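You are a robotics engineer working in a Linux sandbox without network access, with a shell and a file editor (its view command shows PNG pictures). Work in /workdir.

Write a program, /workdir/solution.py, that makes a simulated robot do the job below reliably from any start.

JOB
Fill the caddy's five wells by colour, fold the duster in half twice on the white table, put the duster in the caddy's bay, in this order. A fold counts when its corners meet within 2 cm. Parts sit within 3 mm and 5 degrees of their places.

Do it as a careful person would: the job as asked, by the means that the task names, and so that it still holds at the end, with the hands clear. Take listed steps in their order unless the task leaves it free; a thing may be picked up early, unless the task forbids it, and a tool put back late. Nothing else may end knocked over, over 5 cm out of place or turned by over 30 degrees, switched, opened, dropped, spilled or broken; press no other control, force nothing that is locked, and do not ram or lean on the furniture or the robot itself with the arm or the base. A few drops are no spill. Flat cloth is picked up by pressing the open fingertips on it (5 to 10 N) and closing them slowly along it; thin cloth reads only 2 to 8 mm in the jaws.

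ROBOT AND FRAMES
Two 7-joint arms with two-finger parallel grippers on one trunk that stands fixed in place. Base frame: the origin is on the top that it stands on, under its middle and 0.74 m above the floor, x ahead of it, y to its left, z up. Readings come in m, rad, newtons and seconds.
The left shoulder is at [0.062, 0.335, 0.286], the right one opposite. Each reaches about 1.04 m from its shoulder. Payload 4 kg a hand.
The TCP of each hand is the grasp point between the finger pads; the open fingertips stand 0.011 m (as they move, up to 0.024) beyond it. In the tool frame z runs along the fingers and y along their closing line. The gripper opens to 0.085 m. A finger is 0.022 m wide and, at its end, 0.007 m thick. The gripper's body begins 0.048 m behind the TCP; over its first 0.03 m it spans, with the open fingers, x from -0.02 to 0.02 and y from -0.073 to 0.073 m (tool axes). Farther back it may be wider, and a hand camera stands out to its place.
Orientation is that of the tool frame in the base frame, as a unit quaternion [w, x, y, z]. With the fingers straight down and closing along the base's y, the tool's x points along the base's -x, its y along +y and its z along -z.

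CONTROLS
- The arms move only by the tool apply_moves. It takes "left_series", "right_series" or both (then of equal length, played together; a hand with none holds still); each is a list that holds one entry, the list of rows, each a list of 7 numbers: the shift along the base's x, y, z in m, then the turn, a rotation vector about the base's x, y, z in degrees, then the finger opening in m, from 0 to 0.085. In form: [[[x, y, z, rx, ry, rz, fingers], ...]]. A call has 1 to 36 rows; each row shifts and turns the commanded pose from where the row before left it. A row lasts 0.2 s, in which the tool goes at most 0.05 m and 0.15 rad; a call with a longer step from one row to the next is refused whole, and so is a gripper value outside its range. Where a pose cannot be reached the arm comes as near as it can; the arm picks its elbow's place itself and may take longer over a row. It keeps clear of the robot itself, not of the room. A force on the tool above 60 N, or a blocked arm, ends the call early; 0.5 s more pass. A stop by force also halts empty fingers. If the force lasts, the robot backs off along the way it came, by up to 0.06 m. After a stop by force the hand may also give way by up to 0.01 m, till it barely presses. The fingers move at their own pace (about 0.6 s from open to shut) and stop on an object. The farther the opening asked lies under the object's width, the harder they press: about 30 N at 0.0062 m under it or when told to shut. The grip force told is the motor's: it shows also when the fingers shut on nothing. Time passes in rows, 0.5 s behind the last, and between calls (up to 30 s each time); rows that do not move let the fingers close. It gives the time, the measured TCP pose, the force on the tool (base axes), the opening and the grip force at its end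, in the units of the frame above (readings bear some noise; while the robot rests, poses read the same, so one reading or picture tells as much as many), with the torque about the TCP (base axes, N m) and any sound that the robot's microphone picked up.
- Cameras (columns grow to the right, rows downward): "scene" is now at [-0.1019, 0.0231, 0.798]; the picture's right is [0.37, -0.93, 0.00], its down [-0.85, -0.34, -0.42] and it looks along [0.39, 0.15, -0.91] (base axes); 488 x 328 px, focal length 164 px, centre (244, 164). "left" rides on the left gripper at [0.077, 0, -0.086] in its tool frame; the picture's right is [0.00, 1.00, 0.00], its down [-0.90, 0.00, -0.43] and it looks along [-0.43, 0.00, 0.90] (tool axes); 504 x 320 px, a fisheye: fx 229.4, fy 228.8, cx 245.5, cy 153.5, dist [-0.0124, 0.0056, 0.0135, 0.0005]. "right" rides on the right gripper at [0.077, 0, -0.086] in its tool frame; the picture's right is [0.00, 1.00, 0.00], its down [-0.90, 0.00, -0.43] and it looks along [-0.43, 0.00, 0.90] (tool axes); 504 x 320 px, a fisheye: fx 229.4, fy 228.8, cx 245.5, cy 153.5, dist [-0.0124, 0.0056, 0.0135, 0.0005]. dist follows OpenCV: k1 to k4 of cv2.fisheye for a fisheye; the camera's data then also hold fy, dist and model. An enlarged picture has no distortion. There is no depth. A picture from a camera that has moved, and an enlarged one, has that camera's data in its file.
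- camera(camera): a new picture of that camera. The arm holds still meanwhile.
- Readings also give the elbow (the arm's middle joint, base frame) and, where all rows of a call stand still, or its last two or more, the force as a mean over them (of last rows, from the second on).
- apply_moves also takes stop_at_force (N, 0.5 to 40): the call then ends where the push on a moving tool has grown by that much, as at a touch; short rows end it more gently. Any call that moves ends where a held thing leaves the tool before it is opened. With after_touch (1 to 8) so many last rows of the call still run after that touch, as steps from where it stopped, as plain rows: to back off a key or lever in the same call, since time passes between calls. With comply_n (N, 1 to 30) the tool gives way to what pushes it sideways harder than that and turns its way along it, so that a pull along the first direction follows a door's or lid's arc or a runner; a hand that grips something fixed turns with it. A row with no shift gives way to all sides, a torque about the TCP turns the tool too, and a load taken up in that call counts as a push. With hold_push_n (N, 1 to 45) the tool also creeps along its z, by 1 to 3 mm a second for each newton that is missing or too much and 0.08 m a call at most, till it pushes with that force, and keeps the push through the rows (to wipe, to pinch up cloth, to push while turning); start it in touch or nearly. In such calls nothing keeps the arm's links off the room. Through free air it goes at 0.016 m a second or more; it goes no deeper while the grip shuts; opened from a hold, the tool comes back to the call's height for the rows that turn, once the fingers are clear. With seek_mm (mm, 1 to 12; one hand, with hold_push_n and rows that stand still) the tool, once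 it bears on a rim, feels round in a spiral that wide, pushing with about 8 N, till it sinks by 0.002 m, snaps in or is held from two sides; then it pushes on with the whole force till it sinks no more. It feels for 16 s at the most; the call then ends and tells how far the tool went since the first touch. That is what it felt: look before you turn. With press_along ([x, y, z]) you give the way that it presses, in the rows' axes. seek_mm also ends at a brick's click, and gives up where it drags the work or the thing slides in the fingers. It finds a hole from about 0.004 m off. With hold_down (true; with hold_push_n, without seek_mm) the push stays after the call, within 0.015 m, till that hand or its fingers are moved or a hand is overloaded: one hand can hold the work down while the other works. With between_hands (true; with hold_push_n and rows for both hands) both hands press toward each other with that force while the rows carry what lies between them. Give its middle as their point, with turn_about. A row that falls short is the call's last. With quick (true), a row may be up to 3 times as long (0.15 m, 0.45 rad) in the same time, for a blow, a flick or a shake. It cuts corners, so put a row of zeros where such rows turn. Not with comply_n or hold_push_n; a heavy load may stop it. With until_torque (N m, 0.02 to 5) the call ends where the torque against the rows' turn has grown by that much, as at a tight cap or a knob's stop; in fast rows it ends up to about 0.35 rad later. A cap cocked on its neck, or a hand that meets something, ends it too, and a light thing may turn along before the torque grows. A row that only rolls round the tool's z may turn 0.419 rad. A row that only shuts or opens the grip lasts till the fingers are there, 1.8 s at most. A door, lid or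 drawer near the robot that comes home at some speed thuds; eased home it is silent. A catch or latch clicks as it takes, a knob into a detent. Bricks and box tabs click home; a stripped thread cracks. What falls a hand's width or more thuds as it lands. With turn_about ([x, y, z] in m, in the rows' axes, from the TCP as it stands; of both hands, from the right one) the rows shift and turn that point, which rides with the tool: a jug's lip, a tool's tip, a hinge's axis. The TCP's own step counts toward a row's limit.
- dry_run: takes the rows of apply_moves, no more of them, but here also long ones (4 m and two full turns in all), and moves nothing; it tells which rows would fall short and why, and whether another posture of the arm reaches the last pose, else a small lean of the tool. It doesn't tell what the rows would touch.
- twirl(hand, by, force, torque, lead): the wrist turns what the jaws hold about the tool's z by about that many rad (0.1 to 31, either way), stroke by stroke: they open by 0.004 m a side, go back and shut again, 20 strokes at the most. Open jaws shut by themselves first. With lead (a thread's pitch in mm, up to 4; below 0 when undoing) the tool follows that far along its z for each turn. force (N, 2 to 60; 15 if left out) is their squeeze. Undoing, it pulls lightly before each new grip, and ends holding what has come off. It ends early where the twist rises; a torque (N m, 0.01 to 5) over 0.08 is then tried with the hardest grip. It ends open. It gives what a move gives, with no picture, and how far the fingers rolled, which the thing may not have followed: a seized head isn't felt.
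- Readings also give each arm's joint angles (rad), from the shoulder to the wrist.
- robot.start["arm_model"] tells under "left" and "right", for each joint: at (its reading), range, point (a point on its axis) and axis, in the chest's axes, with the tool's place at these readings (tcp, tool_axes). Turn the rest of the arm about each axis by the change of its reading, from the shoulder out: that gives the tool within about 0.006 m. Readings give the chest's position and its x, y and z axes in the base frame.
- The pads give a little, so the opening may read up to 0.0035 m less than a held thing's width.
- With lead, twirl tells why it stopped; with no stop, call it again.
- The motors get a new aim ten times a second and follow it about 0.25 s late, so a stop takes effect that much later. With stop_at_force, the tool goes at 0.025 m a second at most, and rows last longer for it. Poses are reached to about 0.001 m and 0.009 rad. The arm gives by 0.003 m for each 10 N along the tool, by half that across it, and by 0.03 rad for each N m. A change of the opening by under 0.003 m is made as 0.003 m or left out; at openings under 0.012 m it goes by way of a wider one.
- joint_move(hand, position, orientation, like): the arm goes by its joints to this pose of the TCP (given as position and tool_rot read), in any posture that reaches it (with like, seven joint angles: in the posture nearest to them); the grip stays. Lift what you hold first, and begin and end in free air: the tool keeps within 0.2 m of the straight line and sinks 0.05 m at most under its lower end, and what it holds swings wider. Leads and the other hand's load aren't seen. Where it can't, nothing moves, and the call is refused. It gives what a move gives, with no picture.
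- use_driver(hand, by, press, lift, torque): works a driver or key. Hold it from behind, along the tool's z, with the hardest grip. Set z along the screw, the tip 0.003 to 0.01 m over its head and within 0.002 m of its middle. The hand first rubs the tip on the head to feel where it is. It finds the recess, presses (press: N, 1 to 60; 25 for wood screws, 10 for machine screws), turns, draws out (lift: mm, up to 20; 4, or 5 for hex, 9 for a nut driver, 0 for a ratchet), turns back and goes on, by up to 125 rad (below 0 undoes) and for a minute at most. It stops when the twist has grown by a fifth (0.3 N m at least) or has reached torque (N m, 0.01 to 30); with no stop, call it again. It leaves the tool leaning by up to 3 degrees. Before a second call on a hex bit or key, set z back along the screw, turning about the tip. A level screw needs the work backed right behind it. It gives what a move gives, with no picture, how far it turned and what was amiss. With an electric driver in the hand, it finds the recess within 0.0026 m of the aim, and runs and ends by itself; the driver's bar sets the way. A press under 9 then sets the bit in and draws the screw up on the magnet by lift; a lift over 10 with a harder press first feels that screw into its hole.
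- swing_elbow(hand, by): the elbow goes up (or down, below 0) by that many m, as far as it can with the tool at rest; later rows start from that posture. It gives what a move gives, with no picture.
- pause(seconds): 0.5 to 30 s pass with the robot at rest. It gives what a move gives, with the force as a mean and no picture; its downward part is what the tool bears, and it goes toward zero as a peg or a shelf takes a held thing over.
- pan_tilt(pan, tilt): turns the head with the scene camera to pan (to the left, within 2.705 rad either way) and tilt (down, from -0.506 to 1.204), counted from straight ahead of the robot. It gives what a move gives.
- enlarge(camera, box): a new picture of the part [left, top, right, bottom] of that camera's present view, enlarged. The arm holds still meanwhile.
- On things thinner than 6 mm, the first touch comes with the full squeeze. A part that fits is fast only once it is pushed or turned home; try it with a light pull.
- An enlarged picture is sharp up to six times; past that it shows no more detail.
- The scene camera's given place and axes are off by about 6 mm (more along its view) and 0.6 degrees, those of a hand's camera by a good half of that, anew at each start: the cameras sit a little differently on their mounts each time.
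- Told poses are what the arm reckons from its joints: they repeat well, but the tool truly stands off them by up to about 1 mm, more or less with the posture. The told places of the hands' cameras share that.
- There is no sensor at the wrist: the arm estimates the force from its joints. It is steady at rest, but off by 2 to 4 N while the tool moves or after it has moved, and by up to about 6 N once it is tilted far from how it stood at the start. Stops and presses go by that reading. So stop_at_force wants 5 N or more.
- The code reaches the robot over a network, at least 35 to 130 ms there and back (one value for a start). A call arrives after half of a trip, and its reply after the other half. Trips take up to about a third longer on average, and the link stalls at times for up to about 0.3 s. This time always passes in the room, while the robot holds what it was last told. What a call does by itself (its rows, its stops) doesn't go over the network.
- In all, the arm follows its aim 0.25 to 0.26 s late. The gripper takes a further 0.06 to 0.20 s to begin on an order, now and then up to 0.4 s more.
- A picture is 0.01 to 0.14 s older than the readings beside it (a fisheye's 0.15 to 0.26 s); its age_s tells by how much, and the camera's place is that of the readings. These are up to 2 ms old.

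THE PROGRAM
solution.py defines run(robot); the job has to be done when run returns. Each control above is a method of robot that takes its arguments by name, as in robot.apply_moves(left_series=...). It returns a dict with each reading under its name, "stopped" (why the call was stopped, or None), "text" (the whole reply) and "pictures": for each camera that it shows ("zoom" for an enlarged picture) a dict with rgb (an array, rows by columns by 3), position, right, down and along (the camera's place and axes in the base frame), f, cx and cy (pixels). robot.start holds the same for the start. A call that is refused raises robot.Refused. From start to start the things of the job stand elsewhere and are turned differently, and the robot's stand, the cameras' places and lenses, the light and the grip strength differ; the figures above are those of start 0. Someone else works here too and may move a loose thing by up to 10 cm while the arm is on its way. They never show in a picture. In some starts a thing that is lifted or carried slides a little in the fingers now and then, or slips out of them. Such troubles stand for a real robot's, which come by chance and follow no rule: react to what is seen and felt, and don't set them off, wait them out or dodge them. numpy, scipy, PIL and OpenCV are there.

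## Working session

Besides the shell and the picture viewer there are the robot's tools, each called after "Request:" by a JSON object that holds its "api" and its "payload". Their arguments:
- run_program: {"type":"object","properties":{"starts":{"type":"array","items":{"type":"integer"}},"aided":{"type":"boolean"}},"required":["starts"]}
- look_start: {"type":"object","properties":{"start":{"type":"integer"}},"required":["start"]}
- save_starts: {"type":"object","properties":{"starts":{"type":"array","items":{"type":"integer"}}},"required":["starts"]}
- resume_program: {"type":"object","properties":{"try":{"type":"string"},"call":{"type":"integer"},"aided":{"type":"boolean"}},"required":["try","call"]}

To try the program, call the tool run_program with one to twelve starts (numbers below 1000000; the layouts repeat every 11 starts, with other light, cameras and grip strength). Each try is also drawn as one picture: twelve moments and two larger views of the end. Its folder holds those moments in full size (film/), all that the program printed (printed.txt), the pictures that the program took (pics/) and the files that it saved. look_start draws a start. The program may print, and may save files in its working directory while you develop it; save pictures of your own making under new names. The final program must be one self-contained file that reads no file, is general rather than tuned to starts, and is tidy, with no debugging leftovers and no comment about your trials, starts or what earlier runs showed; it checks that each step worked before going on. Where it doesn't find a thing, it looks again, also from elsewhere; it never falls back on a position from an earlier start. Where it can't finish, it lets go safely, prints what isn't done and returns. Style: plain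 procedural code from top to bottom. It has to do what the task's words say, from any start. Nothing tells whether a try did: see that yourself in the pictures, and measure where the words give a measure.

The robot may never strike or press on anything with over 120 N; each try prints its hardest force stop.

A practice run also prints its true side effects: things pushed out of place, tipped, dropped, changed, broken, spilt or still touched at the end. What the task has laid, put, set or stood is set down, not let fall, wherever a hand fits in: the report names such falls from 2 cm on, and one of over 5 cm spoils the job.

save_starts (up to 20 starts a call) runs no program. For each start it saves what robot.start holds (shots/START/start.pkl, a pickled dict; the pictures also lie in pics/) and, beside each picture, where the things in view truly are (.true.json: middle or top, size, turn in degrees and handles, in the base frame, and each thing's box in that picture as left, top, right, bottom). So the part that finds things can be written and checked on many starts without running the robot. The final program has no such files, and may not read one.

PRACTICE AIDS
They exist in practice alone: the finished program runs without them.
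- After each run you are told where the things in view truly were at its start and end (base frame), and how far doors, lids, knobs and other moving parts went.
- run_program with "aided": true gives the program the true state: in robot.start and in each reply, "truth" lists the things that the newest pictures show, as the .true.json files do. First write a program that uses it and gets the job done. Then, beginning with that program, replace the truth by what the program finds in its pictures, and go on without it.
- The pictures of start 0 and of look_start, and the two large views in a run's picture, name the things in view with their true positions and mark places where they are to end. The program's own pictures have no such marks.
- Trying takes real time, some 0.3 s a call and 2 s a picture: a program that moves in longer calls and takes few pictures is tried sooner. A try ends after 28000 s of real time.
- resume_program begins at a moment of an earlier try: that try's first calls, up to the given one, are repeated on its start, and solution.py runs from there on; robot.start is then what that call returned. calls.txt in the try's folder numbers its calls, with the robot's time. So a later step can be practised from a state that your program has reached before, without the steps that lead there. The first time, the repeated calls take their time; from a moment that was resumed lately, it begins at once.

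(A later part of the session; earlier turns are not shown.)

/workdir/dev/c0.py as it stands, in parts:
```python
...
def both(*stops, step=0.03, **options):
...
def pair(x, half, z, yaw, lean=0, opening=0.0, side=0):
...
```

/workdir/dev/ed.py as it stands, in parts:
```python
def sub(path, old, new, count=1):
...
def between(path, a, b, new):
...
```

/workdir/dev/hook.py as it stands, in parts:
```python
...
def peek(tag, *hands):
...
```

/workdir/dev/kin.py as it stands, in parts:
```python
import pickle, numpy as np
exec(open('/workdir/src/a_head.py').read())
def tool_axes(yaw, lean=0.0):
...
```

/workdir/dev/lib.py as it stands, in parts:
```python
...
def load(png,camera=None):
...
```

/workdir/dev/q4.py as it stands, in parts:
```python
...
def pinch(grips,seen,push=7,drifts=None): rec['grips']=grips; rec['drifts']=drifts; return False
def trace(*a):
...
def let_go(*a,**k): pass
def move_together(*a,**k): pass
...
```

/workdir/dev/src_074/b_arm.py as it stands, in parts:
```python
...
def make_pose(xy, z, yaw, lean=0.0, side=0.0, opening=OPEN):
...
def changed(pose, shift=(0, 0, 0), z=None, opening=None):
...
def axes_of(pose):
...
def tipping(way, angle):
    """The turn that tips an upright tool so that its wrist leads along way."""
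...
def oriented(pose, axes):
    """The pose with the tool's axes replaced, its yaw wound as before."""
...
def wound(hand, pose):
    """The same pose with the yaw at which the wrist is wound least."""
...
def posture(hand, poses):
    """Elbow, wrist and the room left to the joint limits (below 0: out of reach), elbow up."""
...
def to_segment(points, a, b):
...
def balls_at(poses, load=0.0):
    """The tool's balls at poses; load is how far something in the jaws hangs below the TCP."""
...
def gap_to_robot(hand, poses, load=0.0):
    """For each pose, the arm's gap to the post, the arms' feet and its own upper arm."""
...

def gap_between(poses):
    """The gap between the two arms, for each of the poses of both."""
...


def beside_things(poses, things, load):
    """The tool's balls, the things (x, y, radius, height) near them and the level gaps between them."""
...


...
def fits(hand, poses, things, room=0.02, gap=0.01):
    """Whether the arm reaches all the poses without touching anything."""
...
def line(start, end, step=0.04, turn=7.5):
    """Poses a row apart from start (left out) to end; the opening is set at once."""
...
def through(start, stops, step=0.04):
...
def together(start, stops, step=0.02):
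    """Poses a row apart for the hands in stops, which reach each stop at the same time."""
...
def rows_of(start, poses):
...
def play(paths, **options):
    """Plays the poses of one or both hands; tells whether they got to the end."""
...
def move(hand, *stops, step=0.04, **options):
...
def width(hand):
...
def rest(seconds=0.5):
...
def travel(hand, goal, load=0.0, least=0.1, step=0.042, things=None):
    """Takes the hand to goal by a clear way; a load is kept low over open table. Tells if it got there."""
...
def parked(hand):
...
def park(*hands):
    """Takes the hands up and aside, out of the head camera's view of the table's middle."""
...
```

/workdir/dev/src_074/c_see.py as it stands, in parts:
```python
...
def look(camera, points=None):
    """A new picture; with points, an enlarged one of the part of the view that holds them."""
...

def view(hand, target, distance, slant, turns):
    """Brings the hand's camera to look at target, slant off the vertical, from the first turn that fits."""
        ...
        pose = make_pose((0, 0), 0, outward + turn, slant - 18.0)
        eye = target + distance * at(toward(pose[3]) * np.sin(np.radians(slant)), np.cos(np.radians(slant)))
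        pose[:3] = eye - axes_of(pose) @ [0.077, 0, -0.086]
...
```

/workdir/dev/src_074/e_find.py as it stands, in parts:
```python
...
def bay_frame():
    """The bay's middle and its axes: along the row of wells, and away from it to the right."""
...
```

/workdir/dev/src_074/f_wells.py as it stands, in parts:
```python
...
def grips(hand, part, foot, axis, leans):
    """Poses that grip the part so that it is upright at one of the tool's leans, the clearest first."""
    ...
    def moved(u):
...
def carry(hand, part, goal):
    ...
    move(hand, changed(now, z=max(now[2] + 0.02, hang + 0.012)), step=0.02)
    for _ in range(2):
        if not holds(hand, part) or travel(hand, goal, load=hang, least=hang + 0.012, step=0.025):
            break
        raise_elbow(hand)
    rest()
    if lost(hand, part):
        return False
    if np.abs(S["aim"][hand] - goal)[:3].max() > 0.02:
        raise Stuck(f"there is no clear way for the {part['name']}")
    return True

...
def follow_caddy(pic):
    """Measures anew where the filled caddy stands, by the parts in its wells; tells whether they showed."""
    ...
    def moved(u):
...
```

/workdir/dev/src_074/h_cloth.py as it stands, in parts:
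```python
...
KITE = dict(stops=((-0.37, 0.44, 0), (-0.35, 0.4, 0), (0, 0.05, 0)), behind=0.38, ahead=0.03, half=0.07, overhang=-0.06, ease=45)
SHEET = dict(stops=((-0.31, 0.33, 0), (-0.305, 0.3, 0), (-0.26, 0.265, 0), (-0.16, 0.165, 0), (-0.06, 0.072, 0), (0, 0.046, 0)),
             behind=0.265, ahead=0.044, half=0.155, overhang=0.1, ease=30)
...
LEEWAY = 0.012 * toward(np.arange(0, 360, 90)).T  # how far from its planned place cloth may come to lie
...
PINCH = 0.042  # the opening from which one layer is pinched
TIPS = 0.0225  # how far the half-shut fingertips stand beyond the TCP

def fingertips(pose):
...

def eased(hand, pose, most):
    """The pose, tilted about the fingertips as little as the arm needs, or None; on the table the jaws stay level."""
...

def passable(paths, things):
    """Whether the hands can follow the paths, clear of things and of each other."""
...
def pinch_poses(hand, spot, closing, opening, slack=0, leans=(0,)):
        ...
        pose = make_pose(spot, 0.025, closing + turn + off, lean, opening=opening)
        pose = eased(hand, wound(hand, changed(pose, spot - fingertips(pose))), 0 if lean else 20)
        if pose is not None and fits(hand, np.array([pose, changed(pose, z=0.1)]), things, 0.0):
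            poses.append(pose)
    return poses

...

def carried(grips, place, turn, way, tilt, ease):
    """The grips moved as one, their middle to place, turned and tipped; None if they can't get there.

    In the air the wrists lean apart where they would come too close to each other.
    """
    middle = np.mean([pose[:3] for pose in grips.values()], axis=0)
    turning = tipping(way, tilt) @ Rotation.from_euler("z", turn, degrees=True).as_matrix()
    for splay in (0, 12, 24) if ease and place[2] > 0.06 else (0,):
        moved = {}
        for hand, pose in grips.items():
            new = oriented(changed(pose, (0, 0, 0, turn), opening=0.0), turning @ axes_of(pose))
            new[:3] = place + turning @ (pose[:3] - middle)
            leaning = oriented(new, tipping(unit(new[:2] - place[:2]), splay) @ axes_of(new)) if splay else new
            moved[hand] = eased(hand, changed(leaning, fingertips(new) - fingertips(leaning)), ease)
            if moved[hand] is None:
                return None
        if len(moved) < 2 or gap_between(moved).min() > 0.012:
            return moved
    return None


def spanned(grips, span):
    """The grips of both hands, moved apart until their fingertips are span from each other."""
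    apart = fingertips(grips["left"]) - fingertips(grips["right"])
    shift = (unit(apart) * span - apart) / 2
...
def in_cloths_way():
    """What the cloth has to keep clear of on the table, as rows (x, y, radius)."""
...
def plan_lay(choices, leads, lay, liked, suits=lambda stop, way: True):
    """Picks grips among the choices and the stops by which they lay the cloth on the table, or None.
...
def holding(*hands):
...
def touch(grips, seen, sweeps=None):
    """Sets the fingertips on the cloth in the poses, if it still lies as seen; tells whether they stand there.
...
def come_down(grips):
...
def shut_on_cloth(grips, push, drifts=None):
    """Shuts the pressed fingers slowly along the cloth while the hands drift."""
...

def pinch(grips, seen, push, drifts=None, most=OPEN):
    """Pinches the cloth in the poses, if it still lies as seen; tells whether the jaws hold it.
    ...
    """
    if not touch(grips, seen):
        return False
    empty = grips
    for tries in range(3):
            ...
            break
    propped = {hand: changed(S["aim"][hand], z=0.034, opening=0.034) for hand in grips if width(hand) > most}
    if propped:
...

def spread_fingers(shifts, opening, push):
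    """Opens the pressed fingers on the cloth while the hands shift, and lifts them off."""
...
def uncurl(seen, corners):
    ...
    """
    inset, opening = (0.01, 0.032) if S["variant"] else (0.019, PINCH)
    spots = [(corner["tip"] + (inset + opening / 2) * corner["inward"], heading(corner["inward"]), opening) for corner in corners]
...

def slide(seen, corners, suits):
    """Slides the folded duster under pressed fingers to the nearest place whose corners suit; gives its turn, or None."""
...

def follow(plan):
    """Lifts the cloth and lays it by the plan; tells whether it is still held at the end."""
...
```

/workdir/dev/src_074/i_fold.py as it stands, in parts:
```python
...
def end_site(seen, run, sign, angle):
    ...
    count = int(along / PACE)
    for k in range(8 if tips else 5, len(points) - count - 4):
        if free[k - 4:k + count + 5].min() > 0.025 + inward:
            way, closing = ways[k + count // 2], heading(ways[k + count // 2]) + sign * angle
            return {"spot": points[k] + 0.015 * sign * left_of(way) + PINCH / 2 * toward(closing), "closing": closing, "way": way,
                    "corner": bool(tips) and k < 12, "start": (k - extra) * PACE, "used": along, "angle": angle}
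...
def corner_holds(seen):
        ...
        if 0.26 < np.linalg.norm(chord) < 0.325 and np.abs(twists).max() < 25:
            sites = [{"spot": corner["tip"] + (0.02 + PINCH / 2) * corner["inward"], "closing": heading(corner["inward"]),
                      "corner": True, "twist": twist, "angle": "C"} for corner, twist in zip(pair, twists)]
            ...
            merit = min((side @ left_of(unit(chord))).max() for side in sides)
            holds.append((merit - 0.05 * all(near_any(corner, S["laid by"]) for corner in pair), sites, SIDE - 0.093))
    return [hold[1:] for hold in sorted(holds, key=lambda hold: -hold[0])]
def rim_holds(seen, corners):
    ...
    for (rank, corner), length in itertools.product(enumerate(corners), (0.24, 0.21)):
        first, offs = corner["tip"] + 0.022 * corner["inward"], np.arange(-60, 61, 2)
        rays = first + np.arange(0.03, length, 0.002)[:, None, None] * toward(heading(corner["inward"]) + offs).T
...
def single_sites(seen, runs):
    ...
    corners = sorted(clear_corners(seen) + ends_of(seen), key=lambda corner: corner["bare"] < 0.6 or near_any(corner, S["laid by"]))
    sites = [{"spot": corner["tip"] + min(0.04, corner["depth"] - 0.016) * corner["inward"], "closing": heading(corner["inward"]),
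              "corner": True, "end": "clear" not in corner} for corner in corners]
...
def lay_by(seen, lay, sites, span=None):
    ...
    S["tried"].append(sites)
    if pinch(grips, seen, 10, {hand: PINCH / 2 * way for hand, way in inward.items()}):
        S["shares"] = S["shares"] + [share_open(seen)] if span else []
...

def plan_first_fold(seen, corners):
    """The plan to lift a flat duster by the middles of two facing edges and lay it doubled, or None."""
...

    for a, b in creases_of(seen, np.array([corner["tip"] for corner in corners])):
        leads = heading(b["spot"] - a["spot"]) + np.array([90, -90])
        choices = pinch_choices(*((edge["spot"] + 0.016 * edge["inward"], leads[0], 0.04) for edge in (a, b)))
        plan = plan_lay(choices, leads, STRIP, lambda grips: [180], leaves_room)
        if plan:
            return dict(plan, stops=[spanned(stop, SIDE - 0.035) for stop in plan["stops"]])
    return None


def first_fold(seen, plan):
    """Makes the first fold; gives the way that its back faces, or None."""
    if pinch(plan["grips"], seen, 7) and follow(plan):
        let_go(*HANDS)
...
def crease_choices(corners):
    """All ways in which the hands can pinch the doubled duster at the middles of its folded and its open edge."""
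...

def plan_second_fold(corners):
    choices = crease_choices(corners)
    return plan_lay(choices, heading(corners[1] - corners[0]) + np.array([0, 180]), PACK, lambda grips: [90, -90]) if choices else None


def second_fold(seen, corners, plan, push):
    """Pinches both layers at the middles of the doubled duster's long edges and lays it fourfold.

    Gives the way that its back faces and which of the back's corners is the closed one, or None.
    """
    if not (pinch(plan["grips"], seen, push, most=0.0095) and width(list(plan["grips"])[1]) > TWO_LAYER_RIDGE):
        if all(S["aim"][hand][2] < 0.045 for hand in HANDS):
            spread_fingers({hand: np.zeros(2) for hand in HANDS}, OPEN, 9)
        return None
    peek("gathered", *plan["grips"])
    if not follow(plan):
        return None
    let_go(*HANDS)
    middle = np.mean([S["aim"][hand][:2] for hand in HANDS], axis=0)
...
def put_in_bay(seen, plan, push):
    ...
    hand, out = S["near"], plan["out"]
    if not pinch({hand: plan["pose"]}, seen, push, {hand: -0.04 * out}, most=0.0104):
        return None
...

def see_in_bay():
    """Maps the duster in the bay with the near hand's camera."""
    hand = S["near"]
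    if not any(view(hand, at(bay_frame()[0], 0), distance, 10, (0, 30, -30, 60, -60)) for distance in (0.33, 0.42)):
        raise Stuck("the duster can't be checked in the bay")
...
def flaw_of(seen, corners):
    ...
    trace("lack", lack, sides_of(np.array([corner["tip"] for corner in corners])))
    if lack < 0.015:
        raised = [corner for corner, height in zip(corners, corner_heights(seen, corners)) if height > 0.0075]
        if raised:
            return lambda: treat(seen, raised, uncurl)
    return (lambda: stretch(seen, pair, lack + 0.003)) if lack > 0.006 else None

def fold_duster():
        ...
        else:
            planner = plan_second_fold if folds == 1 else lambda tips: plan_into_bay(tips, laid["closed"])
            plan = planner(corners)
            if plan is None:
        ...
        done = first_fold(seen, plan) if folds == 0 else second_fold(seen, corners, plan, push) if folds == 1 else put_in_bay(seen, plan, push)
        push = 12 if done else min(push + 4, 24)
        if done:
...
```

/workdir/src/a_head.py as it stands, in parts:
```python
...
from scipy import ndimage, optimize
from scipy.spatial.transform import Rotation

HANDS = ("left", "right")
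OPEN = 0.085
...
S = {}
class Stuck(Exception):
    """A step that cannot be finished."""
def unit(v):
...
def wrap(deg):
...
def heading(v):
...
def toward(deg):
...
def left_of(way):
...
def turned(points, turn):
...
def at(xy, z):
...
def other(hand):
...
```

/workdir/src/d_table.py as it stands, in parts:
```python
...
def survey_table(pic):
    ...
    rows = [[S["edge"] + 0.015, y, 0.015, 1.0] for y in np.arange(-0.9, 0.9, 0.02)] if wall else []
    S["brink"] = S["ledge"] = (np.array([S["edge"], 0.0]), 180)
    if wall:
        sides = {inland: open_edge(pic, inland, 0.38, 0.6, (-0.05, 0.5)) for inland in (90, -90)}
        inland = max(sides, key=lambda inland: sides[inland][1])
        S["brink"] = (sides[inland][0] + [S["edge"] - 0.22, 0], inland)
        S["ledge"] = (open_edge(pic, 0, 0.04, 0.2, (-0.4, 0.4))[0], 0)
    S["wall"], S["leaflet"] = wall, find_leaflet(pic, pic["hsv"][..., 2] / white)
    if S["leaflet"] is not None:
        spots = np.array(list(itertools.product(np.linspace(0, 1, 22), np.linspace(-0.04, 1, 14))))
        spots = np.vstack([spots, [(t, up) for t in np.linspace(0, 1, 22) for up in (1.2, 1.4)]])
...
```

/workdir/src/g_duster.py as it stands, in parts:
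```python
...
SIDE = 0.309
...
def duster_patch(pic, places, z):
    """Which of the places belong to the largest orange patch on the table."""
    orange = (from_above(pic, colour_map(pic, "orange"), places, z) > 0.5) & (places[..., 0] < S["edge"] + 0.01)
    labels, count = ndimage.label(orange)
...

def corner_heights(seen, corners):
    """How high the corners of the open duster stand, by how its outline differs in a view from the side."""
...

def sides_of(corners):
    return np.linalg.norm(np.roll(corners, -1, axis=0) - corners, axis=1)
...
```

```bash
cd /workdir; cat > /tmp/e2.py <<'E'
exec(open('/workdir/dev/ed.py').read())
D='d_table.py'
between(D,'    S["brink"] = S["ledge"]','    S["wall"], S["leaflet"]','''    if wall:
        sides = {inland: open_edge(pic, inland, 0.38, 0.6, (-0.05, 0.5)) for inland in (90, -90)}
        inland = max(sides, key=lambda inland: sides[inland][1])
        S["brink"] = (sides[inland][0] + [S["edge"] - 0.22, 0], inland)
        S["ledge"] = (open_edge(pic, 0, 0.04, 0.2, (-0.4, 0.4))[0], 0)
    else:
        S["brink"] = S["ledge"] = (open_edge(pic, 180, S["edge"] - 0.04, S["edge"] + 0.04, (-0.3, 0.3))[0], 180)
''')
# ---- arms
between(B,'def gap_between(poses):','def beside_things','''def arm_balls(hand, poses):
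    """Balls that cover the whole arm at each of the poses."""
    centres, radii = balls_at(poses)
    elbow, wrist, _ = posture(hand, poses)
    links = np.concatenate([np.linspace(elbow, wrist, 6), np.linspace(elbow, S["shoulder"][hand], 7)])
    return np.concatenate([centres, links.transpose(1, 0, 2)], axis=1), np.append(radii, [0.05] * 13)


def gap_between(poses):
    """The gap between the two arms, for each of the poses of both."""
    (a, a_radii), (b, b_radii) = (arm_balls(hand, poses[hand]) for hand in HANDS)
    return (np.linalg.norm(a[:, :, None] - b[:, None], axis=3) - a_radii[:, None] - b_radii).min((1, 2))


def gaps_crosswise(poses):
    """The gap between the two arms, for each pose of the left one (rows) with each of the right one."""
    (a, a_radii), (b, b_radii) = (arm_balls(hand, poses[hand]) for hand in HANDS)
    apart = distance.cdist(a.reshape(-1, 3), b.reshape(-1, 3)).reshape(a.shape[:2] + b.shape[:2])
    return ((apart - a_radii[:, None, None]).min(1) - b_radii).min(2)


''')
sub('a_head.py','from scipy.spatial.transform','from scipy.spatial import distance\nfrom scipy.spatial.transform')
sub('c_see.py','def view(hand, target, distance,','def view(hand, target, away,')
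sub('c_see.py','eye = target + distance *','eye = target + away *')
# ---- lays
between(H,'SHEET = dict(','LEEWAY','''SHEET = dict(stops=((-0.317, 0.337, 0), (-0.312, 0.307, 0), (-0.265, 0.27, 0), (-0.16, 0.165, 0), (-0.06, 0.072, 0), (0, 0.046, 0)),
             behind=0.272, ahead=0.038, half=0.155, overhang=0.1, ease=30)
FLAPPING = dict(SHEET, stops=((-0.325, 0.385, 0), (-0.322, 0.335, 0), (-0.26, 0.28, 0)) + SHEET["stops"][3:], behind=0.294, ahead=0.04, ease=40)
OVER_EDGE = dict(SHEET, stops=((-0.355, 0.36, 0), (-0.355, 0.19, 0), (-0.275, 0.17, 0), (-0.17, 0.1, 0), (-0.09, 0.065, 0), (0, 0.046, 0)),
                 ease=50, inland=0.297)
STRIP = dict(stops=((-0.2, 0.2, 0), (-0.19, 0.175, 0), (-0.13, 0.145, 0), (-0.07, 0.1, 0), (-0.03, 0.05, 0), (0, 0.032, 0)),
             behind=0.15, ahead=0.01, half=0.155, overhang=0.05, ease=15)
STRIP_OVER_EDGE = dict(STRIP, stops=((-0.22, 0.2, 0), (-0.22, 0.1, 0), (-0.16, 0.075, 0), (-0.08, 0.05, 0), (0, 0.032, 0)), inland=0.185)
PACK = dict(stops=((-0.23, 0.195, 20), (-0.22, 0.17, 20), (-0.16, 0.14, 25), (-0.1, 0.095, 35), (-0.06, 0.058, 40),
                   (-0.035, 0.041, 45), (0, 0.041, 45)), behind=0.14, ahead=0.025, half=0.08, overhang=0.05, ease=0)
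PACK_OVER_EDGE = dict(PACK, stops=((-0.195, 0.195, 10), (-0.195, 0.09, 15), (-0.13, 0.07, 25), (-0.06, 0.055, 30), (0, 0.046, 30)),
                      behind=0.135, inland=0.155, ease=10)
EASINGS = np.array(sorted(itertools.product(range(-50, 51, 10), repeat=2), key=lambda tilt: np.hypot(*tilt)))
''')
sub(H,'TIPS = 0.0225','INSET = 0.012  # how far inside a corner\'s tip the outer finger is set\nTIPS = 0.0225')
between(H,'def eased(','def passable','''def eased(hand, pose, most, count):
    """So many of the poses that the arm can take by tilting about the fingertips, the least tilted first.

    On the table the jaws stay level.
    """
    tilts = EASINGS[(np.hypot(*EASINGS.T) <= most) & ((EASINGS[:, 1] == 0) | (pose[2] > 0.045))]
    poses = np.tile(pose, (len(tilts), 1))
    poses[:, 4:6] += tilts
    poses[:, :2] += fingertips(pose) - fingertips(poses)
    poses = poses[posture(hand, poses)[2] > 0.04][:count]
    return poses[gap_to_robot(hand, poses) > 0.012] if len(poses) else poses


''')
sub(H,'''        pose = eased(hand, wound(hand, changed(pose, spot - fingertips(pose))), 0 if lean else 20)
        if pose is not None and fits(hand, np.array([pose, changed(pose, z=0.1)]), things, 0.0):
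            poses.append(pose)
''','''        for pose in eased(hand, wound(hand, changed(pose, spot - fingertips(pose))), 0 if lean else 20, 5)[:1]:
            if fits(hand, np.array([pose, changed(pose, z=0.1)]), things, 0.0):
                poses.append(pose)
''')
between(H,'def carried(','def spanned','''def carried(grips, place, turn, way, tilt, ease):
    """The grips moved as one, their middle to place, turned and tipped; None if they can't get there.

    The hands tilt by up to ease where they need that to reach or to keep clear of each other.
    """
    middle = np.mean([pose[:3] for pose in grips.values()], axis=0)
    turning = tipping(way, tilt) @ Rotation.from_euler("z", turn, degrees=True).as_matrix()
    poses, strain = {}, {}
    for hand, pose in grips.items():
        new = oriented(changed(pose, (0, 0, 0, turn), opening=0.0), turning @ axes_of(pose))
        new[:3] = place + turning @ (pose[:3] - middle)
        poses[hand] = eased(hand, new, ease, 12 * len(grips))
        strain[hand] = np.sum((poses[hand] - new)[:, 4:6] ** 2, axis=1)
        if not len(poses[hand]):
            return None
    least = {hand: poses[hand][0] for hand in grips}
    if len(grips) < 2 or gap_between(least).min() > 0.012:
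        return least
    cost = np.where(gaps_crosswise(poses) > 0.012, strain["left"][:, None] + strain["right"], np.inf)
    best = np.unravel_index(np.argmin(cost), cost.shape)
    return {hand: poses[hand][best[HANDS.index(hand)]] for hand in grips} if np.isfinite(cost[best]) else None


''')
sub(H,'def pinch(grips, seen, push, drifts=None, most=OPEN):','def pinch(grips, seen, push, drifts=None, most=OPEN, sweeps=None):')
sub(H,'''    if not touch(grips, seen):
        return False
    empty = grips''','''    if not touch(grips, seen, sweeps):
        return False
    empty = grips''')
between(H,'    propped = {hand','def spread_fingers','''    for _ in range(2):
        propped = {hand: changed(S["aim"][hand], z=0.034, opening=0.034) for hand in grips if width(hand) > most}
        if propped:
            move_together({hand: changed(pose, z=0.032, opening=0.0) for hand, pose in propped.items()}, propped, propped)
            come_down(propped)
            shut_on_cloth(propped, push)
    return holding(*grips)


''')
sub(H,'inset, opening = (0.01, 0.032) if S["variant"] else (0.019, PINCH)','inset, opening = 0.009, 0.032')
between(H,'def slide(','def follow(','''def moved(corners, place, turn, share=1.0):
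    """The corners on that share of the way on which their middle goes to place and they turn."""
    middle = corners.mean(0)
    return middle + share * (place - middle) + turned(corners - middle, share * turn)


def slide(seen, corners, goals, suits):
    """Slides the folded duster under pressed fingers to the nearest of the goals (place, turn) at which its corners suit.

    Gives its turn, or None if there is no way.
    """
    middle, things = corners.mean(0), in_cloths_way()

    def clear(tips):
        return all((to_segment(things[:, :2], a, b) - things[:, 2]).min() > 0 for a, b in zip(tips, np.roll(tips, 1, axis=0)))

    for place, turn in sorted(goals, key=lambda goal: np.linalg.norm(goal[0] - middle) + 0.001 * abs(goal[1])):
        if not (all(clear(moved(corners, place, turn, share)) for share in (1, 0.8, 0.6)) and suits(moved(corners, place, turn))):
            continue
        for hand in sorted(HANDS, key=lambda hand: abs(np.linalg.norm(S["shoulder"][hand][:2] - (place + middle) / 2) - 0.42)):
            yaw = heading((place + middle) / 2 - S["shoulder"][hand][:2])
            start, end = make_pose(middle, 0.02, yaw - turn / 2, opening=0.07), make_pose(place, 0.02, yaw + turn / 2, opening=0.07)
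            if passable({hand: line(start, end)}, obstacles(duster=False)):
                trace("slide", hand, middle, place, turn)
                if not touch({hand: start}, seen):
                    return 0
                start = S["aim"][hand]
                play({hand: np.vstack([start, line(start, changed(end, z=start[2]), 0.012, 5.5)])}, hold_push_n=5, press_along=[0, 0, -1])
                move(hand, changed(S["aim"][hand], z=0.09))
                return S["aim"][hand][3] - start[3]
    return None


''')
# ---- sites
sub(I,'''    for k in range(8 if tips else 5, len(points) - count - 4):''','''    first, inside = (4, 0.009) if tips and angle == 45 else (8 if tips else 5, 0.015)
    for k in range(first, len(points) - count - 4):''')
sub(I,'points[k] + 0.015 * sign * left_of(way)','points[k] + (inside if k < 6 else 0.015) * sign * left_of(way)')
sub(I,'(0.02 + PINCH / 2) * corner["inward"]','(INSET + PINCH / 2) * corner["inward"]')
sub(I,'SIDE - 0.093','SIDE - 0.081')
sub(I,'corner["tip"] + 0.022 * corner["inward"], np.arange','corner["tip"] + (INSET + 0.002 if "clear" in corner else 0.022) * corner["inward"], np.arange')
sub(I,'min(0.04, corner["depth"] - 0.016)','(INSET + PINCH / 2 if "clear" in corner else 0.04)')
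sub(I,'''    if pinch(grips, seen, 10, {hand: PINCH / 2 * way for hand, way in inward.items()}):''','''    sweeps = {hand: -0.02 * site["corner"] * inward[hand] for hand, site in zip(grips, sites)}
    if pinch(grips, seen, 10, {hand: PINCH / 2 * way for hand, way in inward.items()}, sweeps=sweeps):''')
sub(I,'''    for a, b in creases_of(seen, np.array([corner["tip"] for corner in corners])):''','''    for lay, (a, b) in itertools.product(P["strip"], creases_of(seen, np.array([corner["tip"] for corner in corners]))):''')
sub(I,'''leads[0], 0.04) for edge in (a, b)))
        plan = plan_lay(choices, leads, STRIP, lambda grips: [180], leaves_room)
        if plan:
            return dict(plan, stops=[spanned(stop, SIDE - 0.035) for stop in plan["stops"]])
    return None
''','''leads[0], P["open1"]) for edge in (a, b)))
        plan = plan_lay(choices, leads, lay, lambda grips: [180], leaves_room)
        if plan:
            return set_back(dict(plan, stops=[spanned(stop, SIDE - 0.035) for stop in plan["stops"]]), P["back1"])
    return None
''')
sub(I,'def plan_first_fold(','''P = dict(strip=(STRIP_OVER_EDGE, STRIP), pack=(PACK_OVER_EDGE, PACK), open1=0.04, back1=0.003, back2=0.0025, most1=OPEN, most2=0.0095, most3=0.007)


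def set_back(plan, by):
    """The plan with its pinches moved into the half that ends on top, which has the shorter way round the fold."""
    shift = -by * turned(plan["way"], -plan["turn"])
    return dict(plan, grips={hand: changed(pose, shift) for hand, pose in plan["grips"].items()})


def plan_first_fold(''')
sub(I,'pinch(plan["grips"], seen, 7) and','pinch(plan["grips"], seen, 7, most=P["most1"]) and')
between(I,'def plan_second_fold','def second_fold','''def plan_second_fold(corners):
    choices, leads = crease_choices(corners), heading(corners[1] - corners[0]) + np.array([0, 180])
    for lay in P["pack"] if choices else ():
        plan = plan_lay(choices, leads, lay, lambda grips: [90, -90])
        if plan:
            return set_back(plan, P["back2"])
    return None


def slide_for_second_fold(seen, corners):
    def suits(tips):
        return tips[:, 0].max() < S["edge"] - 0.015 and all(plan_second_fold(tips + shift) for shift in LEEWAY)

    places = np.array(list(itertools.product(np.arange(0.2, 0.5, 0.02), np.arange(-0.21, 0.28, 0.03))))
    return slide(seen, corners, itertools.product(places, range(-180, 180, 15)), suits)


''')
sub(I,'most=0.0095','most=P["most2"]')
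sub(I,'most=0.0104','most=P["most3"]')
sub(I,'''    peek("gathered", *plan["grips"])
''','')
sub(I,'''for distance in (0.33, 0.42)''','for away in (0.33, 0.42)'); sub(I,'0), distance, 10','0), away, 10')
sub(I,'def see_in_bay():','''BITE = 0.031  # how far in from their tips the free corners are held
FROM_LEDGE = ((0.0, 0.03, 60), (-0.015, 0.08, 45), (-0.05, 0.14, 25), (-0.11, 0.215, 0))
ONTO_BAY = ((-0.1, 0.245, 0), (-0.095, 0.205, 10), (-0.04, 0.17, 20), (0.02, 0.115, 35), (0.06, 0.065, 45), (0.094, 0.044, 45))


def edgewise(spot, z, out, yaw, tilt, opening):
    """The pose, tipped so that its wrist leads along out, whose lower fingertip stands at spot and that height."""
    pose, tip = make_pose(spot, z, yaw, opening=opening), tipping(out, tilt)
    pose = oriented(pose, tip @ axes_of(pose))
    pose[:3] -= tip @ at(out * opening / 2, 0.013 * (opening / OPEN) ** 2 - 0.024)
    return pose


def beyond_ledge(points):
    return (S["ledge"][0] - points[..., :2]) @ toward(S["ledge"][1])


def room_at_ledge(out):
    """How far beyond the table's edge the lower fingertip has to stay when the wrist leads along out."""
    return 0.006 + 0.011 * abs(out @ left_of(toward(S["ledge"][1])))


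def diagonal_of(corners, closed):
    return unit(unit(corners[closed - 1] - corners[closed]) + unit(corners[closed - 3] - corners[closed]))


def ways_in_bay(pose, out):
    """The stops by which the hand, from which the pack hangs in pose with its top face toward -out, lays it in the bay."""
    hand, (middle, (along, away)) = S["near"], bay_frame()
    options = []
    for way in (unit(away + along), unit(away - along), unit(along - away), unit(-along - away)):
        turn = wound(hand, make_pose(middle, 0.1, pose[3] + heading(way) - heading(out)))[3] - pose[3]
        stops = [carried({hand: pose}, at(middle + ahead * way, z), turn, way, tilt, 20) for ahead, z, tilt in ONTO_BAY]
        if None not in stops and passable(together(stops[0], stops[1:]), obstacles(duster=False)):
            options.append((abs(turn) + 200 * (way @ away < 0), way, stops))
    return min(options, key=lambda option: option[0])[1:] if options else (None, None)


def plan_at_ledge(corners, closed):
    """The poses by which the near hand takes the pack's free corners by their faces, where they stand over the table's edge; or None."""
    hand, out, things = S["near"], diagonal_of(corners, closed), obstacles(duster=False)
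    square_on = -out @ toward(S["ledge"][1])
    held = (room_at_ledge(out) - beyond_ledge(corners[closed])) / max(square_on, 0.1)
    if square_on < 0.62 or abs(SIDE / np.sqrt(2) - held - BITE) > 0.009:
        return None
    spot = corners[closed] + held * out
    for tilt, turn in itertools.product((65, 55), (90, -90)):
        yaw = wound(hand, edgewise(spot, 0, out, heading(out) + turn, tilt, 0))[3]
        reach = [edgewise(spot + off * out, z, out, yaw, tilt, 0.08) for off, z in ((0.045, 0.07), (0.045, -0.05), (0, -0.05))]
        shut = [edgewise(spot, -0.05 + 0.048 * share, out, yaw, tilt, 0.08 * (1 - share)) for share in (*np.linspace(0.1, 0.85, 8), 1)]
        lift = [edgewise(spot + off * out, z, out, yaw, min(tilt, tipped), 0.0) for off, z, tipped in FROM_LEDGE]
        parts = [through(reach[0], reach[1:]), np.array(shut), through(shut[-1], lift)]
        body = [(centres[:, 6:], radii[6:]) for centres, radii in map(balls_at, parts)]
        if (all(fits(hand, poses, things, 0.06) for poses in parts) and ways_in_bay(lift[-1], out)[1]
                and all((np.hypot(np.maximum(beyond_ledge(c), 0), np.maximum(c[..., 2], 0)) - r).min() > 0.004 for c, r in body)):
            return {"reach": reach, "shut": shut, "lift": lift, "out": out}
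    return None


def slide_to_ledge(seen, corners, closed):
    """Slides the pack until its free corners stand over the table's edge; gives its turn, or None."""
    (spot, inland), now = S["ledge"], heading(diagonal_of(corners, closed))
    goals = []
    for aside, slant in itertools.product(np.arange(-0.3, 0.31, 0.02), (-40, -20, 0, 20, 40)):
        out, turn = -toward(inland + slant), wrap(inland + slant + 180 - now)
        held = spot + aside * left_of(toward(inland)) - room_at_ledge(out) * toward(inland)
        goals.append((held - (SIDE / np.sqrt(2) - BITE) * out + turned(corners.mean(0) - corners[closed], turn), turn))
    return slide(seen, corners, goals, lambda tips: plan_at_ledge(tips, closed))


def carry_to_bay(seen, plan):
    """Takes the pack by its free corners and lays it in the bay; gives the way that they face, or None."""
    hand, out = S["near"], plan["out"]
    park(other(hand))
    if not (travel(hand, plan["reach"][0]) and unmoved(seen) and move(hand, *plan["reach"][1:], step=0.025)):
        move(hand, plan["reach"][0])
        return None
    peek("under", hand)
    play({hand: np.array(plan["shut"])})
    rest(1.0)
    trace("taken", width(hand))
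    peek("taken", hand)
    if width(hand) < 0.002:
        move(hand, *plan["reach"][::-1], step=0.02)
        return None
    move(hand, *plan["lift"], step=0.015)
    for _ in range(3):
        (way, stops), before, things = ways_in_bay(plan["lift"][-1], out), bay_frame()[0], obstacles(duster=False)
        things[:, 2] += 0.07 * (things[:, 3] < 0.5)
        if not (stops and holding(hand) and travel(hand, stops[0][hand], load=0.215, least=0.24, step=0.025, things=things)):
            return None
        rest()
        trace("over the bay", way, width(hand), stops[-1][hand])
        peek("over", "scene")
        if not follow_caddy(look(hand)) or np.linalg.norm(bay_frame()[0] - before) < 0.005:
            break
    if not (holding(hand) and move_together(*stops[1:], step=0.015)):
        return None
    peek("laid", hand)
    let_go(hand)
    return {"way": way}


def see_in_bay():''')
between(I,'''    if lack < 0.015:
        raised''','''    return (lambda: stretch''','')
between(G,'def corner_heights','def sides_of','')
sub(G,'''(places[..., 0] < S["edge"] + 0.01)''','''(places[..., 0] < S["edge"] + (0.01 if S["wall"] else 0.1))''')
between(I,'''        else:
            planner = ''','''        push = 12 if done''','''        else:
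            plan = plan_second_fold(corners) if folds == 1 else plan_at_ledge(corners, laid["closed"])
            if plan is None:
                turn = slide_for_second_fold(seen, corners) if folds == 1 else slide_to_ledge(seen, corners, laid["closed"])
                if turn is None:
                    raise Stuck("the arms have no room to go on with the folded duster")
                laid["way"] = turned(laid["way"], turn)
                continue
        trace("fold", folds + 1)
        done = first_fold(seen, plan) if folds == 0 else second_fold(seen, corners, plan, push) if folds == 1 else carry_to_bay(seen, plan)
''')
E
python3 /tmp/e2.py; sed -i 's/^S\[.edge.\]=0.6/S["edge"]=0.6; S["wall"]=True/' dev/tv.py; ./build.sh; cat dev/q4.py; grep -n "distance" src/*.py | grep -v "distance_transform" | head
```

```text
2723 solution.py
__name__='x'
exec(open('/workdir/dev/tv.py').read())
import random,time; random.seed(int(sys.argv[1]))
files=sorted(glob.glob('/workdir/runs/%s*/s*.pk'%sys.argv[2])); random.shuffle(files)
ims=[]; size=370; rec={}
def pinch(grips,seen,push=7,drifts=None): rec['grips']=grips; rec['drifts']=drifts; return False
def trace(*a):
    if a[0] in('sites','plan'): rec[a[0]]=a[1:]
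    if a[0]=='no plan': rec['no']=rec.get('no',0)+1
def let_go(*a,**k): pass
def move_together(*a,**k): pass
for f in files:
    d=pickle.load(open(os.path.dirname(f)+'/wells.pkl','rb')); S.clear(); S.update(d); S['heap']=np.zeros((0,4)); S['tried']=[]; S.update({'shares':[],'laid by':[]})
    if len(sys.argv)>4 and S['wall']!=(sys.argv[4]=='B'): continue
    S["brink"] = (np.array([0.36, 0.44]), -90) if S['wall'] else (np.array([S["edge"], 0.0]), 180)
    p,t=loadpk(f)
    if t.get('lies_open',0)<float(sys.argv[3]) or p['camera']!='scene': continue
    spots=MAP[duster_patch(p,MAP,0.002)]
    if len(spots)<50: continue
    seen=map_duster(p,spots,0.002); rec.clear(); t0=time.time()
    try: spread(seen)
    except Stuck as e: print(e)
    print(f[14:-3],round(time.time()-t0,1),rec.get('no'),[s[2:] for s in rec.get('sites',[[]])[0]],rec.get('sites',[0])[-1],rec.get('plan',[0]*4)[1:4])
    im=draw(seen,t,[],'',size=size); mid=seen['places'][seen['patch']].mean(0)
    px=lambda q: tuple(int(round(v)) for v in ((np.asarray(q)[:2]-mid+0.22)/(0.44/size))[::-1])
    for hand,pose in rec.get('grips',{}).items():
        w=unit(rec['drifts'][hand]); c=fingertips(pose)
        for s,col in ((1,(0,0,0)),(-1,(255,255,255))): cv2.line(im,px(c+s*w*0.0245-0.011*left_of(w)),px(c+s*w*0.0245+0.011*left_of(w)),col,4)
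        cv2.putText(im,hand[0],px(c),0,0.5,(0,255,255),1)
    cv2.putText(im,f[23:-3]+' '+str(rec.get('sites',[0])[-1]),(3,14),0,0.5,(0,255,255),1)
    ims.append(im)
    if len(ims)==20: break
save('m',grid(ims,5))
src/a_head.py:8:from scipy.spatial import distance
src/b_arm.py:160:    apart = distance.cdist(a.reshape(-1, 3), b.reshape(-1, 3)).reshape(a.shape[:2] + b.shape[:2])
src/d_table.py:73:    """Where the table ends when coming from the heading inland, between those distances, and how plainly it does."""
src/e_find.py:30:    distance = np.hypot(*np.mgrid[-size:size + 1, -size:size + 1]) * cell
src/e_find.py:31:    rings = [np.exp(-((distance - part["radius"] - 0.003 - off) / max(cell, 0.0008)) ** 2) for off in (0, -0.0032, 0.0032)]
src/e_find.py:91:    for distance, slant, turns in ((0.3, 10, (-75, -55, -35)), (0.3, 10, (75, 55, 35)), (0.24, 40, (10, 30, -10))):
src/e_find.py:92:        if any(view(hand, middle, distance + farther, slant, turns) for farther in (0.0, 0.08, 0.16)):
src/e_find.py:247:        if len(pics) < 2 and any(view(hand, middle, distance, 30, turns) for distance in (0.2, 0.3)):
src/e_find.py:281:        elif not any(view(camera, middle, distance, 15, (0, 30, -30, 60, -60)) for distance in (0.38, 0.3, 0.45)):
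```

```bash
cd /workdir; sed -i 's/^from scipy.spatial import distance/from scipy.spatial.distance import cdist/' src/a_head.py; sed -i 's/distance.cdist/cdist/' src/b_arm.py
cat > dev/fake.py <<'E'
__name__='x'
exec(open('/workdir/dev/tv.py').read())
import time
np.set_printoptions(precision=3,suppress=True,linewidth=200)
def trace(*a):
    if a[0] not in('pinched',): print('   ',*a)
def in_reach(p): return True
def play(paths,**k):
    for h,p in paths.items():
        rows=np.array(rows_of(S['aim'][h],p)); assert np.linalg.norm(rows[:,:3],axis=1).max()<0.05 and np.linalg.norm(rows[:,3:6],axis=1).max()<8.6,rows
        S['aim'][h]=p[-1].copy()
    return True
def rest(*a): pass
def unmoved(s): return True
def raise_elbow(h): pass
def width(h): return 0.0035
def peek(*a): pass
def follow_caddy(p): return False
def look(h,pts=None): return None
def state(d):
    S.clear(); S.update(pickle.load(open('/workdir/runs/'+d+'/wells.pkl','rb'))); S.update({"heap": np.zeros((0, 4)), "tried": [], "shares": [], "laid by": [], "touch-ups": 0,'variant':1}); S['now']['stopped']=None
    S["brink"] = (np.array([S['edge']-0.22, 0.45]), -90) if S['wall'] else (np.array([S["edge"], 0.0]), 180)
    S["ledge"] = (np.array([-0.09,0]),0) if S['wall'] else S['brink']
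    for h in HANDS: S['aim'][h]=parked(h)
def rect(back_mid,way,length,depth):
    half=length/2*left_of(way); return back_mid+np.array([-half,half,half-depth*way,-half-depth*way])
E
cat > dev/q6.py <<'E'
exec(open('/workdir/dev/fake.py').read())
def creases_of(seen,tips):
    m=[{"spot":(a+b)/2,"inward":left_of(unit(b-a))} for a,b in zip(tips,np.roll(tips,-1,axis=0))]
    return sorted(zip(m,m[2:]),key=lambda pair: abs(pair[0]["inward"][0]))
for d in sys.argv[1:]:
    state(d); print(d,S['edge'],S['wall'],bay_frame())
    way=toward(S['brink'][1]); t0=time.time()
    sheet=rect(S['brink'][0]+0.335*way,way,SIDE,SIDE)
    plan=plan_first_fold(None,[{'tip':t} for t in sheet]); print(' fold1',plan and len(plan['stops']),round(time.time()-t0,1)); t0=time.time()
    if not plan: continue
    print([{h:p[3:6].round().tolist() for h,p in s.items()} for s in plan['stops']])
    mid=np.mean([p[:2] for p in plan['stops'][-1].values()],axis=0)
    strip=rect(mid+0.01*plan['way'],plan['way'],SIDE,SIDE/2)
    plan=plan_second_fold(strip); print(' fold2',plan and len(plan['stops']),round(time.time()-t0,1)); t0=time.time()
    if not plan: continue
    print([{h:p[3:6].round().tolist() for h,p in s.items()} for s in plan['stops']])
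    mid=np.mean([p[:2] for p in plan['stops'][-1].values()],axis=0)
    pack=rect(mid+0.02*plan['way'],plan['way'],SIDE/2,SIDE/2)
    if S['wall']: continue
    for closed in (0,1):
        for h in HANDS: S['aim'][h]=parked(h)
        rec={}
        def trace(*a):
            print('   ',*a); rec[a[0]]=a[1:]
        turn=slide_to_ledge(None,pack,closed); print(' slide',turn,round(time.time()-t0,1)); t0=time.time()
        if turn is None: continue
        tips=moved(pack,*rec['slide'][2:]); plan=plan_at_ledge(tips,closed); print(plan['reach'][-1],plan['lift'][-1]); park(*HANDS)
        print(carry_to_bay(None,plan),round(time.time()-t0,1))
E
python3 dev/q6.py 074_start25 074_start26 074_start27 072_start13 072_start19
```

```text
074_start25 0.43750000000000033 False (array([0.27 , 0.527]), array([[-0.001,  1.   ],
       [ 1.   ,  0.001]]))
    plan 0.07167164338124014 0.0 [-1. -0.] [ 0.253 -0.   ] {'right': array([90., 10.,  0.]), 'left': array([-90.,  10.,   0.])}
 fold1 6 0.1
[{'left': [-90.0, 10.0, 0.0], 'right': [90.0, 10.0, 0.0]}, {'left': [-90.0, 10.0, 0.0], 'right': [90.0, 10.0, 0.0]}, {'left': [-90.0, 10.0, 0.0], 'right': [90.0, 10.0, 0.0]}, {'left': [-90.0, 10.0, 0.0], 'right': [90.0, 10.0, 0.0]}, {'left': [-90.0, 10.0, 0.0], 'right': [90.0, 10.0, 0.0]}, {'left': [-90.0, 10.0, 0.0], 'right': [90.0, 10.0, 0.0]}]
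    no plan 2 68
    plan 0.056892097112929155 0.0 [0. 1.] [0.27  0.028] {'right': array([180.,   8.,   0.]), 'left': array([0., 8., 0.])}
 fold2 8 0.5
[{'right': [180.0, 8.0, 0.0], 'left': [0.0, 8.0, 0.0]}, {'right': [183.0, 8.0, 20.0], 'left': [-3.0, 8.0, -20.0]}, {'right': [183.0, 8.0, 20.0], 'left': [-3.0, 8.0, -20.0]}, {'right': [183.0, 7.0, 25.0], 'left': [-3.0, 7.0, -25.0]}, {'right': [185.0, 7.0, 35.0], 'left': [-5.0, 7.0, -35.0]}, {'right': [185.0, 6.0, 40.0], 'left': [-5.0, 6.0, -40.0]}, {'right': [186.0, 6.0, 45.0], 'left': [-6.0, 6.0, -45.0]}, {'right': [186.0, 6.0, 45.0], 'left': [-6.0, 6.0, -45.0]}]
    slide right [ 0.27 -0.03] [ 0.374 -0.007] 155.0
 slide 155.0 0.3
[  0.435   0.016  -0.01  -70.      0.    -55.      0.08 ] [  0.344  -0.018   0.239 -70.      0.      0.      0.   ]
    taken 0.0035
    over the bay [0.706 0.708] 0.0035 [  0.337   0.593   0.044 -44.949   0.    -45.      0.   ]
{'way': array([0.706, 0.708])} 0.3
    slide right [ 0.27 -0.03] [ 0.374 -0.007] 65.0
 slide 65.0 0.7
[  0.435   0.016  -0.01  -70.     -0.    -55.      0.08 ] [  0.344  -0.018   0.239 -70.      0.      0.      0.   ]
    taken 0.0035
    over the bay [0.706 0.708] 0.0035 [  0.337   0.593   0.044 -44.949   0.    -45.      0.   ]
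{'way': array([0.706, 0.708])} 0.3
074_start26 0.4900000000000003 False (array([0.321, 0.581]), array([[ 0.005,  1.   ],
       [ 1.   , -0.005]]))
    plan 0.07050139011871212 0.0 [-1. -0.] [ 0.305 -0.   ] {'right': array([90.,  0.,  0.]), 'left': array([-90.,   0.,   0.])}
 fold1 6 0.1
[{'left': [-90.0, 0.0, 0.0], 'right': [90.0, 0.0, 0.0]}, {'left': [-90.0, 0.0, 0.0], 'right': [90.0, 0.0, 0.0]}, {'left': [-90.0, 0.0, 0.0], 'right': [90.0, 0.0, 0.0]}, {'left': [-90.0, 0.0, 0.0], 'right': [90.0, 0.0, 0.0]}, {'left': [-90.0, 0.0, 0.0], 'right': [90.0, 0.0, 0.0]}, {'left': [-90.0, 0.0, 0.0], 'right': [90.0, 0.0, 0.0]}]
    no plan 2 68
    plan 0.030398735854252727 0.0 [0. 1.] [0.318 0.058] {'right': array([180.,   8.,   0.]), 'left': array([0., 8., 0.])}
 fold2 8 0.5
[{'right': [180.0, 8.0, 0.0], 'left': [0.0, 8.0, 0.0]}, {'right': [183.0, 8.0, 20.0], 'left': [-3.0, 8.0, -20.0]}, {'right': [183.0, 8.0, 20.0], 'left': [-3.0, 8.0, -20.0]}, {'right': [183.0, 7.0, 25.0], 'left': [-3.0, 7.0, -25.0]}, {'right': [185.0, 7.0, 35.0], 'left': [-5.0, 7.0, -35.0]}, {'right': [185.0, 6.0, 40.0], 'left': [-5.0, 6.0, -40.0]}, {'right': [186.0, 6.0, 45.0], 'left': [-6.0, 6.0, -45.0]}, {'right': [186.0, 6.0, 45.0], 'left': [-6.0, 6.0, -45.0]}]
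    slide left [0.318 0.   ] [0.443 0.01 ] 175.0
 slide 175.0 0.6
[  0.493   0.052  -0.01  -50.      0.    -55.      0.08 ] [  0.419  -0.011   0.239 -50.      0.      0.      0.   ]
    taken 0.0035
    over the bay [0.711 0.703] 0.0035 [  0.388   0.647   0.044 -45.31    0.    -45.      0.   ]
{'way': array([0.711, 0.703])} 0.3
    slide left [0.318 0.   ] [0.443 0.01 ] 85.0
 slide 85.0 0.9
[  0.493   0.052  -0.01  -50.      0.    -55.      0.08 ] [  0.419  -0.011   0.239 -50.      0.      0.      0.   ]
    taken 0.0035
    over the bay [0.711 0.703] 0.0035 [  0.388   0.647   0.044 -45.31    0.    -45.      0.   ]
{'way': array([0.711, 0.703])} 0.3
074_start27 0.4400000000000003 False (array([0.272, 0.523]), array([[ 0.009,  1.   ],
       [ 1.   , -0.009]]))
    plan 0.07173922560931023 0.0 [-1. -0.] [ 0.255 -0.   ] {'right': array([90., 10.,  0.]), 'left': array([-90.,  10.,   0.])}
 fold1 6 0.1
[{'left': [-90.0, 10.0, -0.0], 'right': [90.0, 10.0, -0.0]}, {'left': [-90.0, 10.0, -0.0], 'right': [90.0, 10.0, -0.0]}, {'left': [-90.0, 10.0, -0.0], 'right': [90.0, 10.0, -0.0]}, {'left': [-90.0, 10.0, -0.0], 'right': [90.0, 10.0, -0.0]}, {'left': [-90.0, 10.0, -0.0], 'right': [90.0, 10.0, -0.0]}, {'left': [-90.0, 10.0, -0.0], 'right': [90.0, 10.0, -0.0]}]
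    no plan 2 68
    plan 0.05503831636817473 0.0 [ 0. -1.] [ 0.294 -0.058] {'left': array([-180.,    8.,    0.]), 'right': array([0., 8., 0.])}
 fold2 8 0.5
[{'left': [-180.0, 8.0, 0.0], 'right': [0.0, 8.0, 0.0]}, {'left': [-183.0, 8.0, -20.0], 'right': [3.0, 8.0, 20.0]}, {'left': [-183.0, 8.0, -20.0], 'right': [3.0, 8.0, 20.0]}, {'left': [-183.0, 7.0, -25.0], 'right': [3.0, 7.0, 25.0]}, {'left': [-185.0, 7.0, -35.0], 'right': [5.0, 7.0, 35.0]}, {'left': [-185.0, 6.0, -40.0], 'right': [5.0, 6.0, 40.0]}, {'left': [-186.0, 6.0, -45.0], 'right': [6.0, 6.0, 45.0]}, {'left': [-186.0, 6.0, -45.0], 'right': [6.0, 6.0, 45.0]}]
    slide left [ 0.294 -0.   ] [0.393 0.01 ] -5.0
 slide -5.0 0.0
[  0.449   0.056  -0.008 -50.      0.    -65.      0.08 ] [  0.369  -0.011   0.239 -50.      0.      0.      0.   ]
    taken 0.0035
    over the bay [0.714 0.7  ] 0.0035 [  0.339   0.589   0.044 -45.542   0.    -45.      0.   ]
{'way': array([0.714, 0.7  ])} 0.3
    slide left [ 0.294 -0.   ] [0.393 0.01 ] -95.0
 slide -95.0 0.4
[  0.449   0.056  -0.008 -50.      0.    -65.      0.08 ] [  0.369  -0.011   0.239 -50.      0.      0.      0.   ]
    taken 0.0035
    over the bay [0.714 0.7  ] 0.0035 [  0.339   0.589   0.044 -45.542   0.    -45.      0.   ]
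{'way': array([0.714, 0.7  ])} 0.3
072_start13 0.6100000000000004 True (array([ 0.076, -0.571]), array([[-0.007, -1.   ],
       [-1.   ,  0.007]]))
    no plan 4 48
    no plan 0 0
    plan 0.10535843844722592 0.0 [-1. -0.] [0.332 0.09 ] {'right': array([90.,  0.,  0.]), 'left': array([90.,  0.,  0.])}
 fold1 7 0.6
[{'left': [90.0, 0.0, 0.0], 'right': [90.0, 0.0, 0.0]}, {'left': [90.0, 0.0, 0.0], 'right': [90.0, 0.0, 0.0]}, {'left': [90.0, 0.0, 0.0], 'right': [90.0, 0.0, 0.0]}, {'left': [90.0, 0.0, 0.0], 'right': [90.0, 0.0, 0.0]}, {'left': [90.0, 0.0, 0.0], 'right': [90.0, 0.0, 0.0]}, {'left': [90.0, 0.0, 0.0], 'right': [90.0, 0.0, 0.0]}, {'left': [90.0, -10.0, 0.0], 'right': [90.0, 0.0, 0.0]}]
    no plan 1 30
    no plan 1 8484
 fold2 None 1.3
072_start19 0.6050000000000004 True (array([ 0.078, -0.577]), array([[-0.002, -1.   ],
       [-1.   ,  0.002]]))
    no plan 4 48
    no plan 0 0
    plan 0.017301653238380718 0.0 [-1. -0.] [ 0.332 -0.   ] {'right': array([90.,  0.,  0.]), 'left': array([90.,  0.,  0.])}
 fold1 7 0.6
[{'left': [90.0, 0.0, 0.0], 'right': [90.0, 0.0, 0.0]}, {'left': [90.0, 0.0, 0.0], 'right': [90.0, 0.0, 0.0]}, {'left': [90.0, 0.0, 0.0], 'right': [90.0, 0.0, 0.0]}, {'left': [90.0, 0.0, 0.0], 'right': [90.0, 0.0, 0.0]}, {'left': [90.0, 0.0, 0.0], 'right': [90.0, 0.0, 0.0]}, {'left': [90.0, 0.0, 0.0], 'right': [90.0, 0.0, 0.0]}, {'left': [90.0, 0.0, 0.0], 'right': [90.0, 0.0, 0.0]}]
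    no plan 2 60
    plan 0.030066722490943856 0.0 [0. 1.] [0.402 0.058] {'right': array([180.,   8.,   0.]), 'left': array([-0.,  8.,  0.])}
 fold2 8 0.6
[{'right': [180.0, 8.0, 0.0], 'left': [-0.0, 8.0, -0.0]}, {'right': [183.0, 8.0, 20.0], 'left': [-3.0, 8.0, -20.0]}, {'right': [183.0, 8.0, 20.0], 'left': [-3.0, 8.0, -20.0]}, {'right': [183.0, 7.0, 25.0], 'left': [-3.0, 7.0, -25.0]}, {'right': [185.0, 7.0, 35.0], 'left': [-5.0, 7.0, -35.0]}, {'right': [185.0, 6.0, 40.0], 'left': [-5.0, 6.0, -40.0]}, {'right': [186.0, 6.0, 45.0], 'left': [-6.0, 6.0, -45.0]}, {'right': [186.0, 6.0, 45.0], 'left': [-6.0, 6.0, -45.0]}]
```

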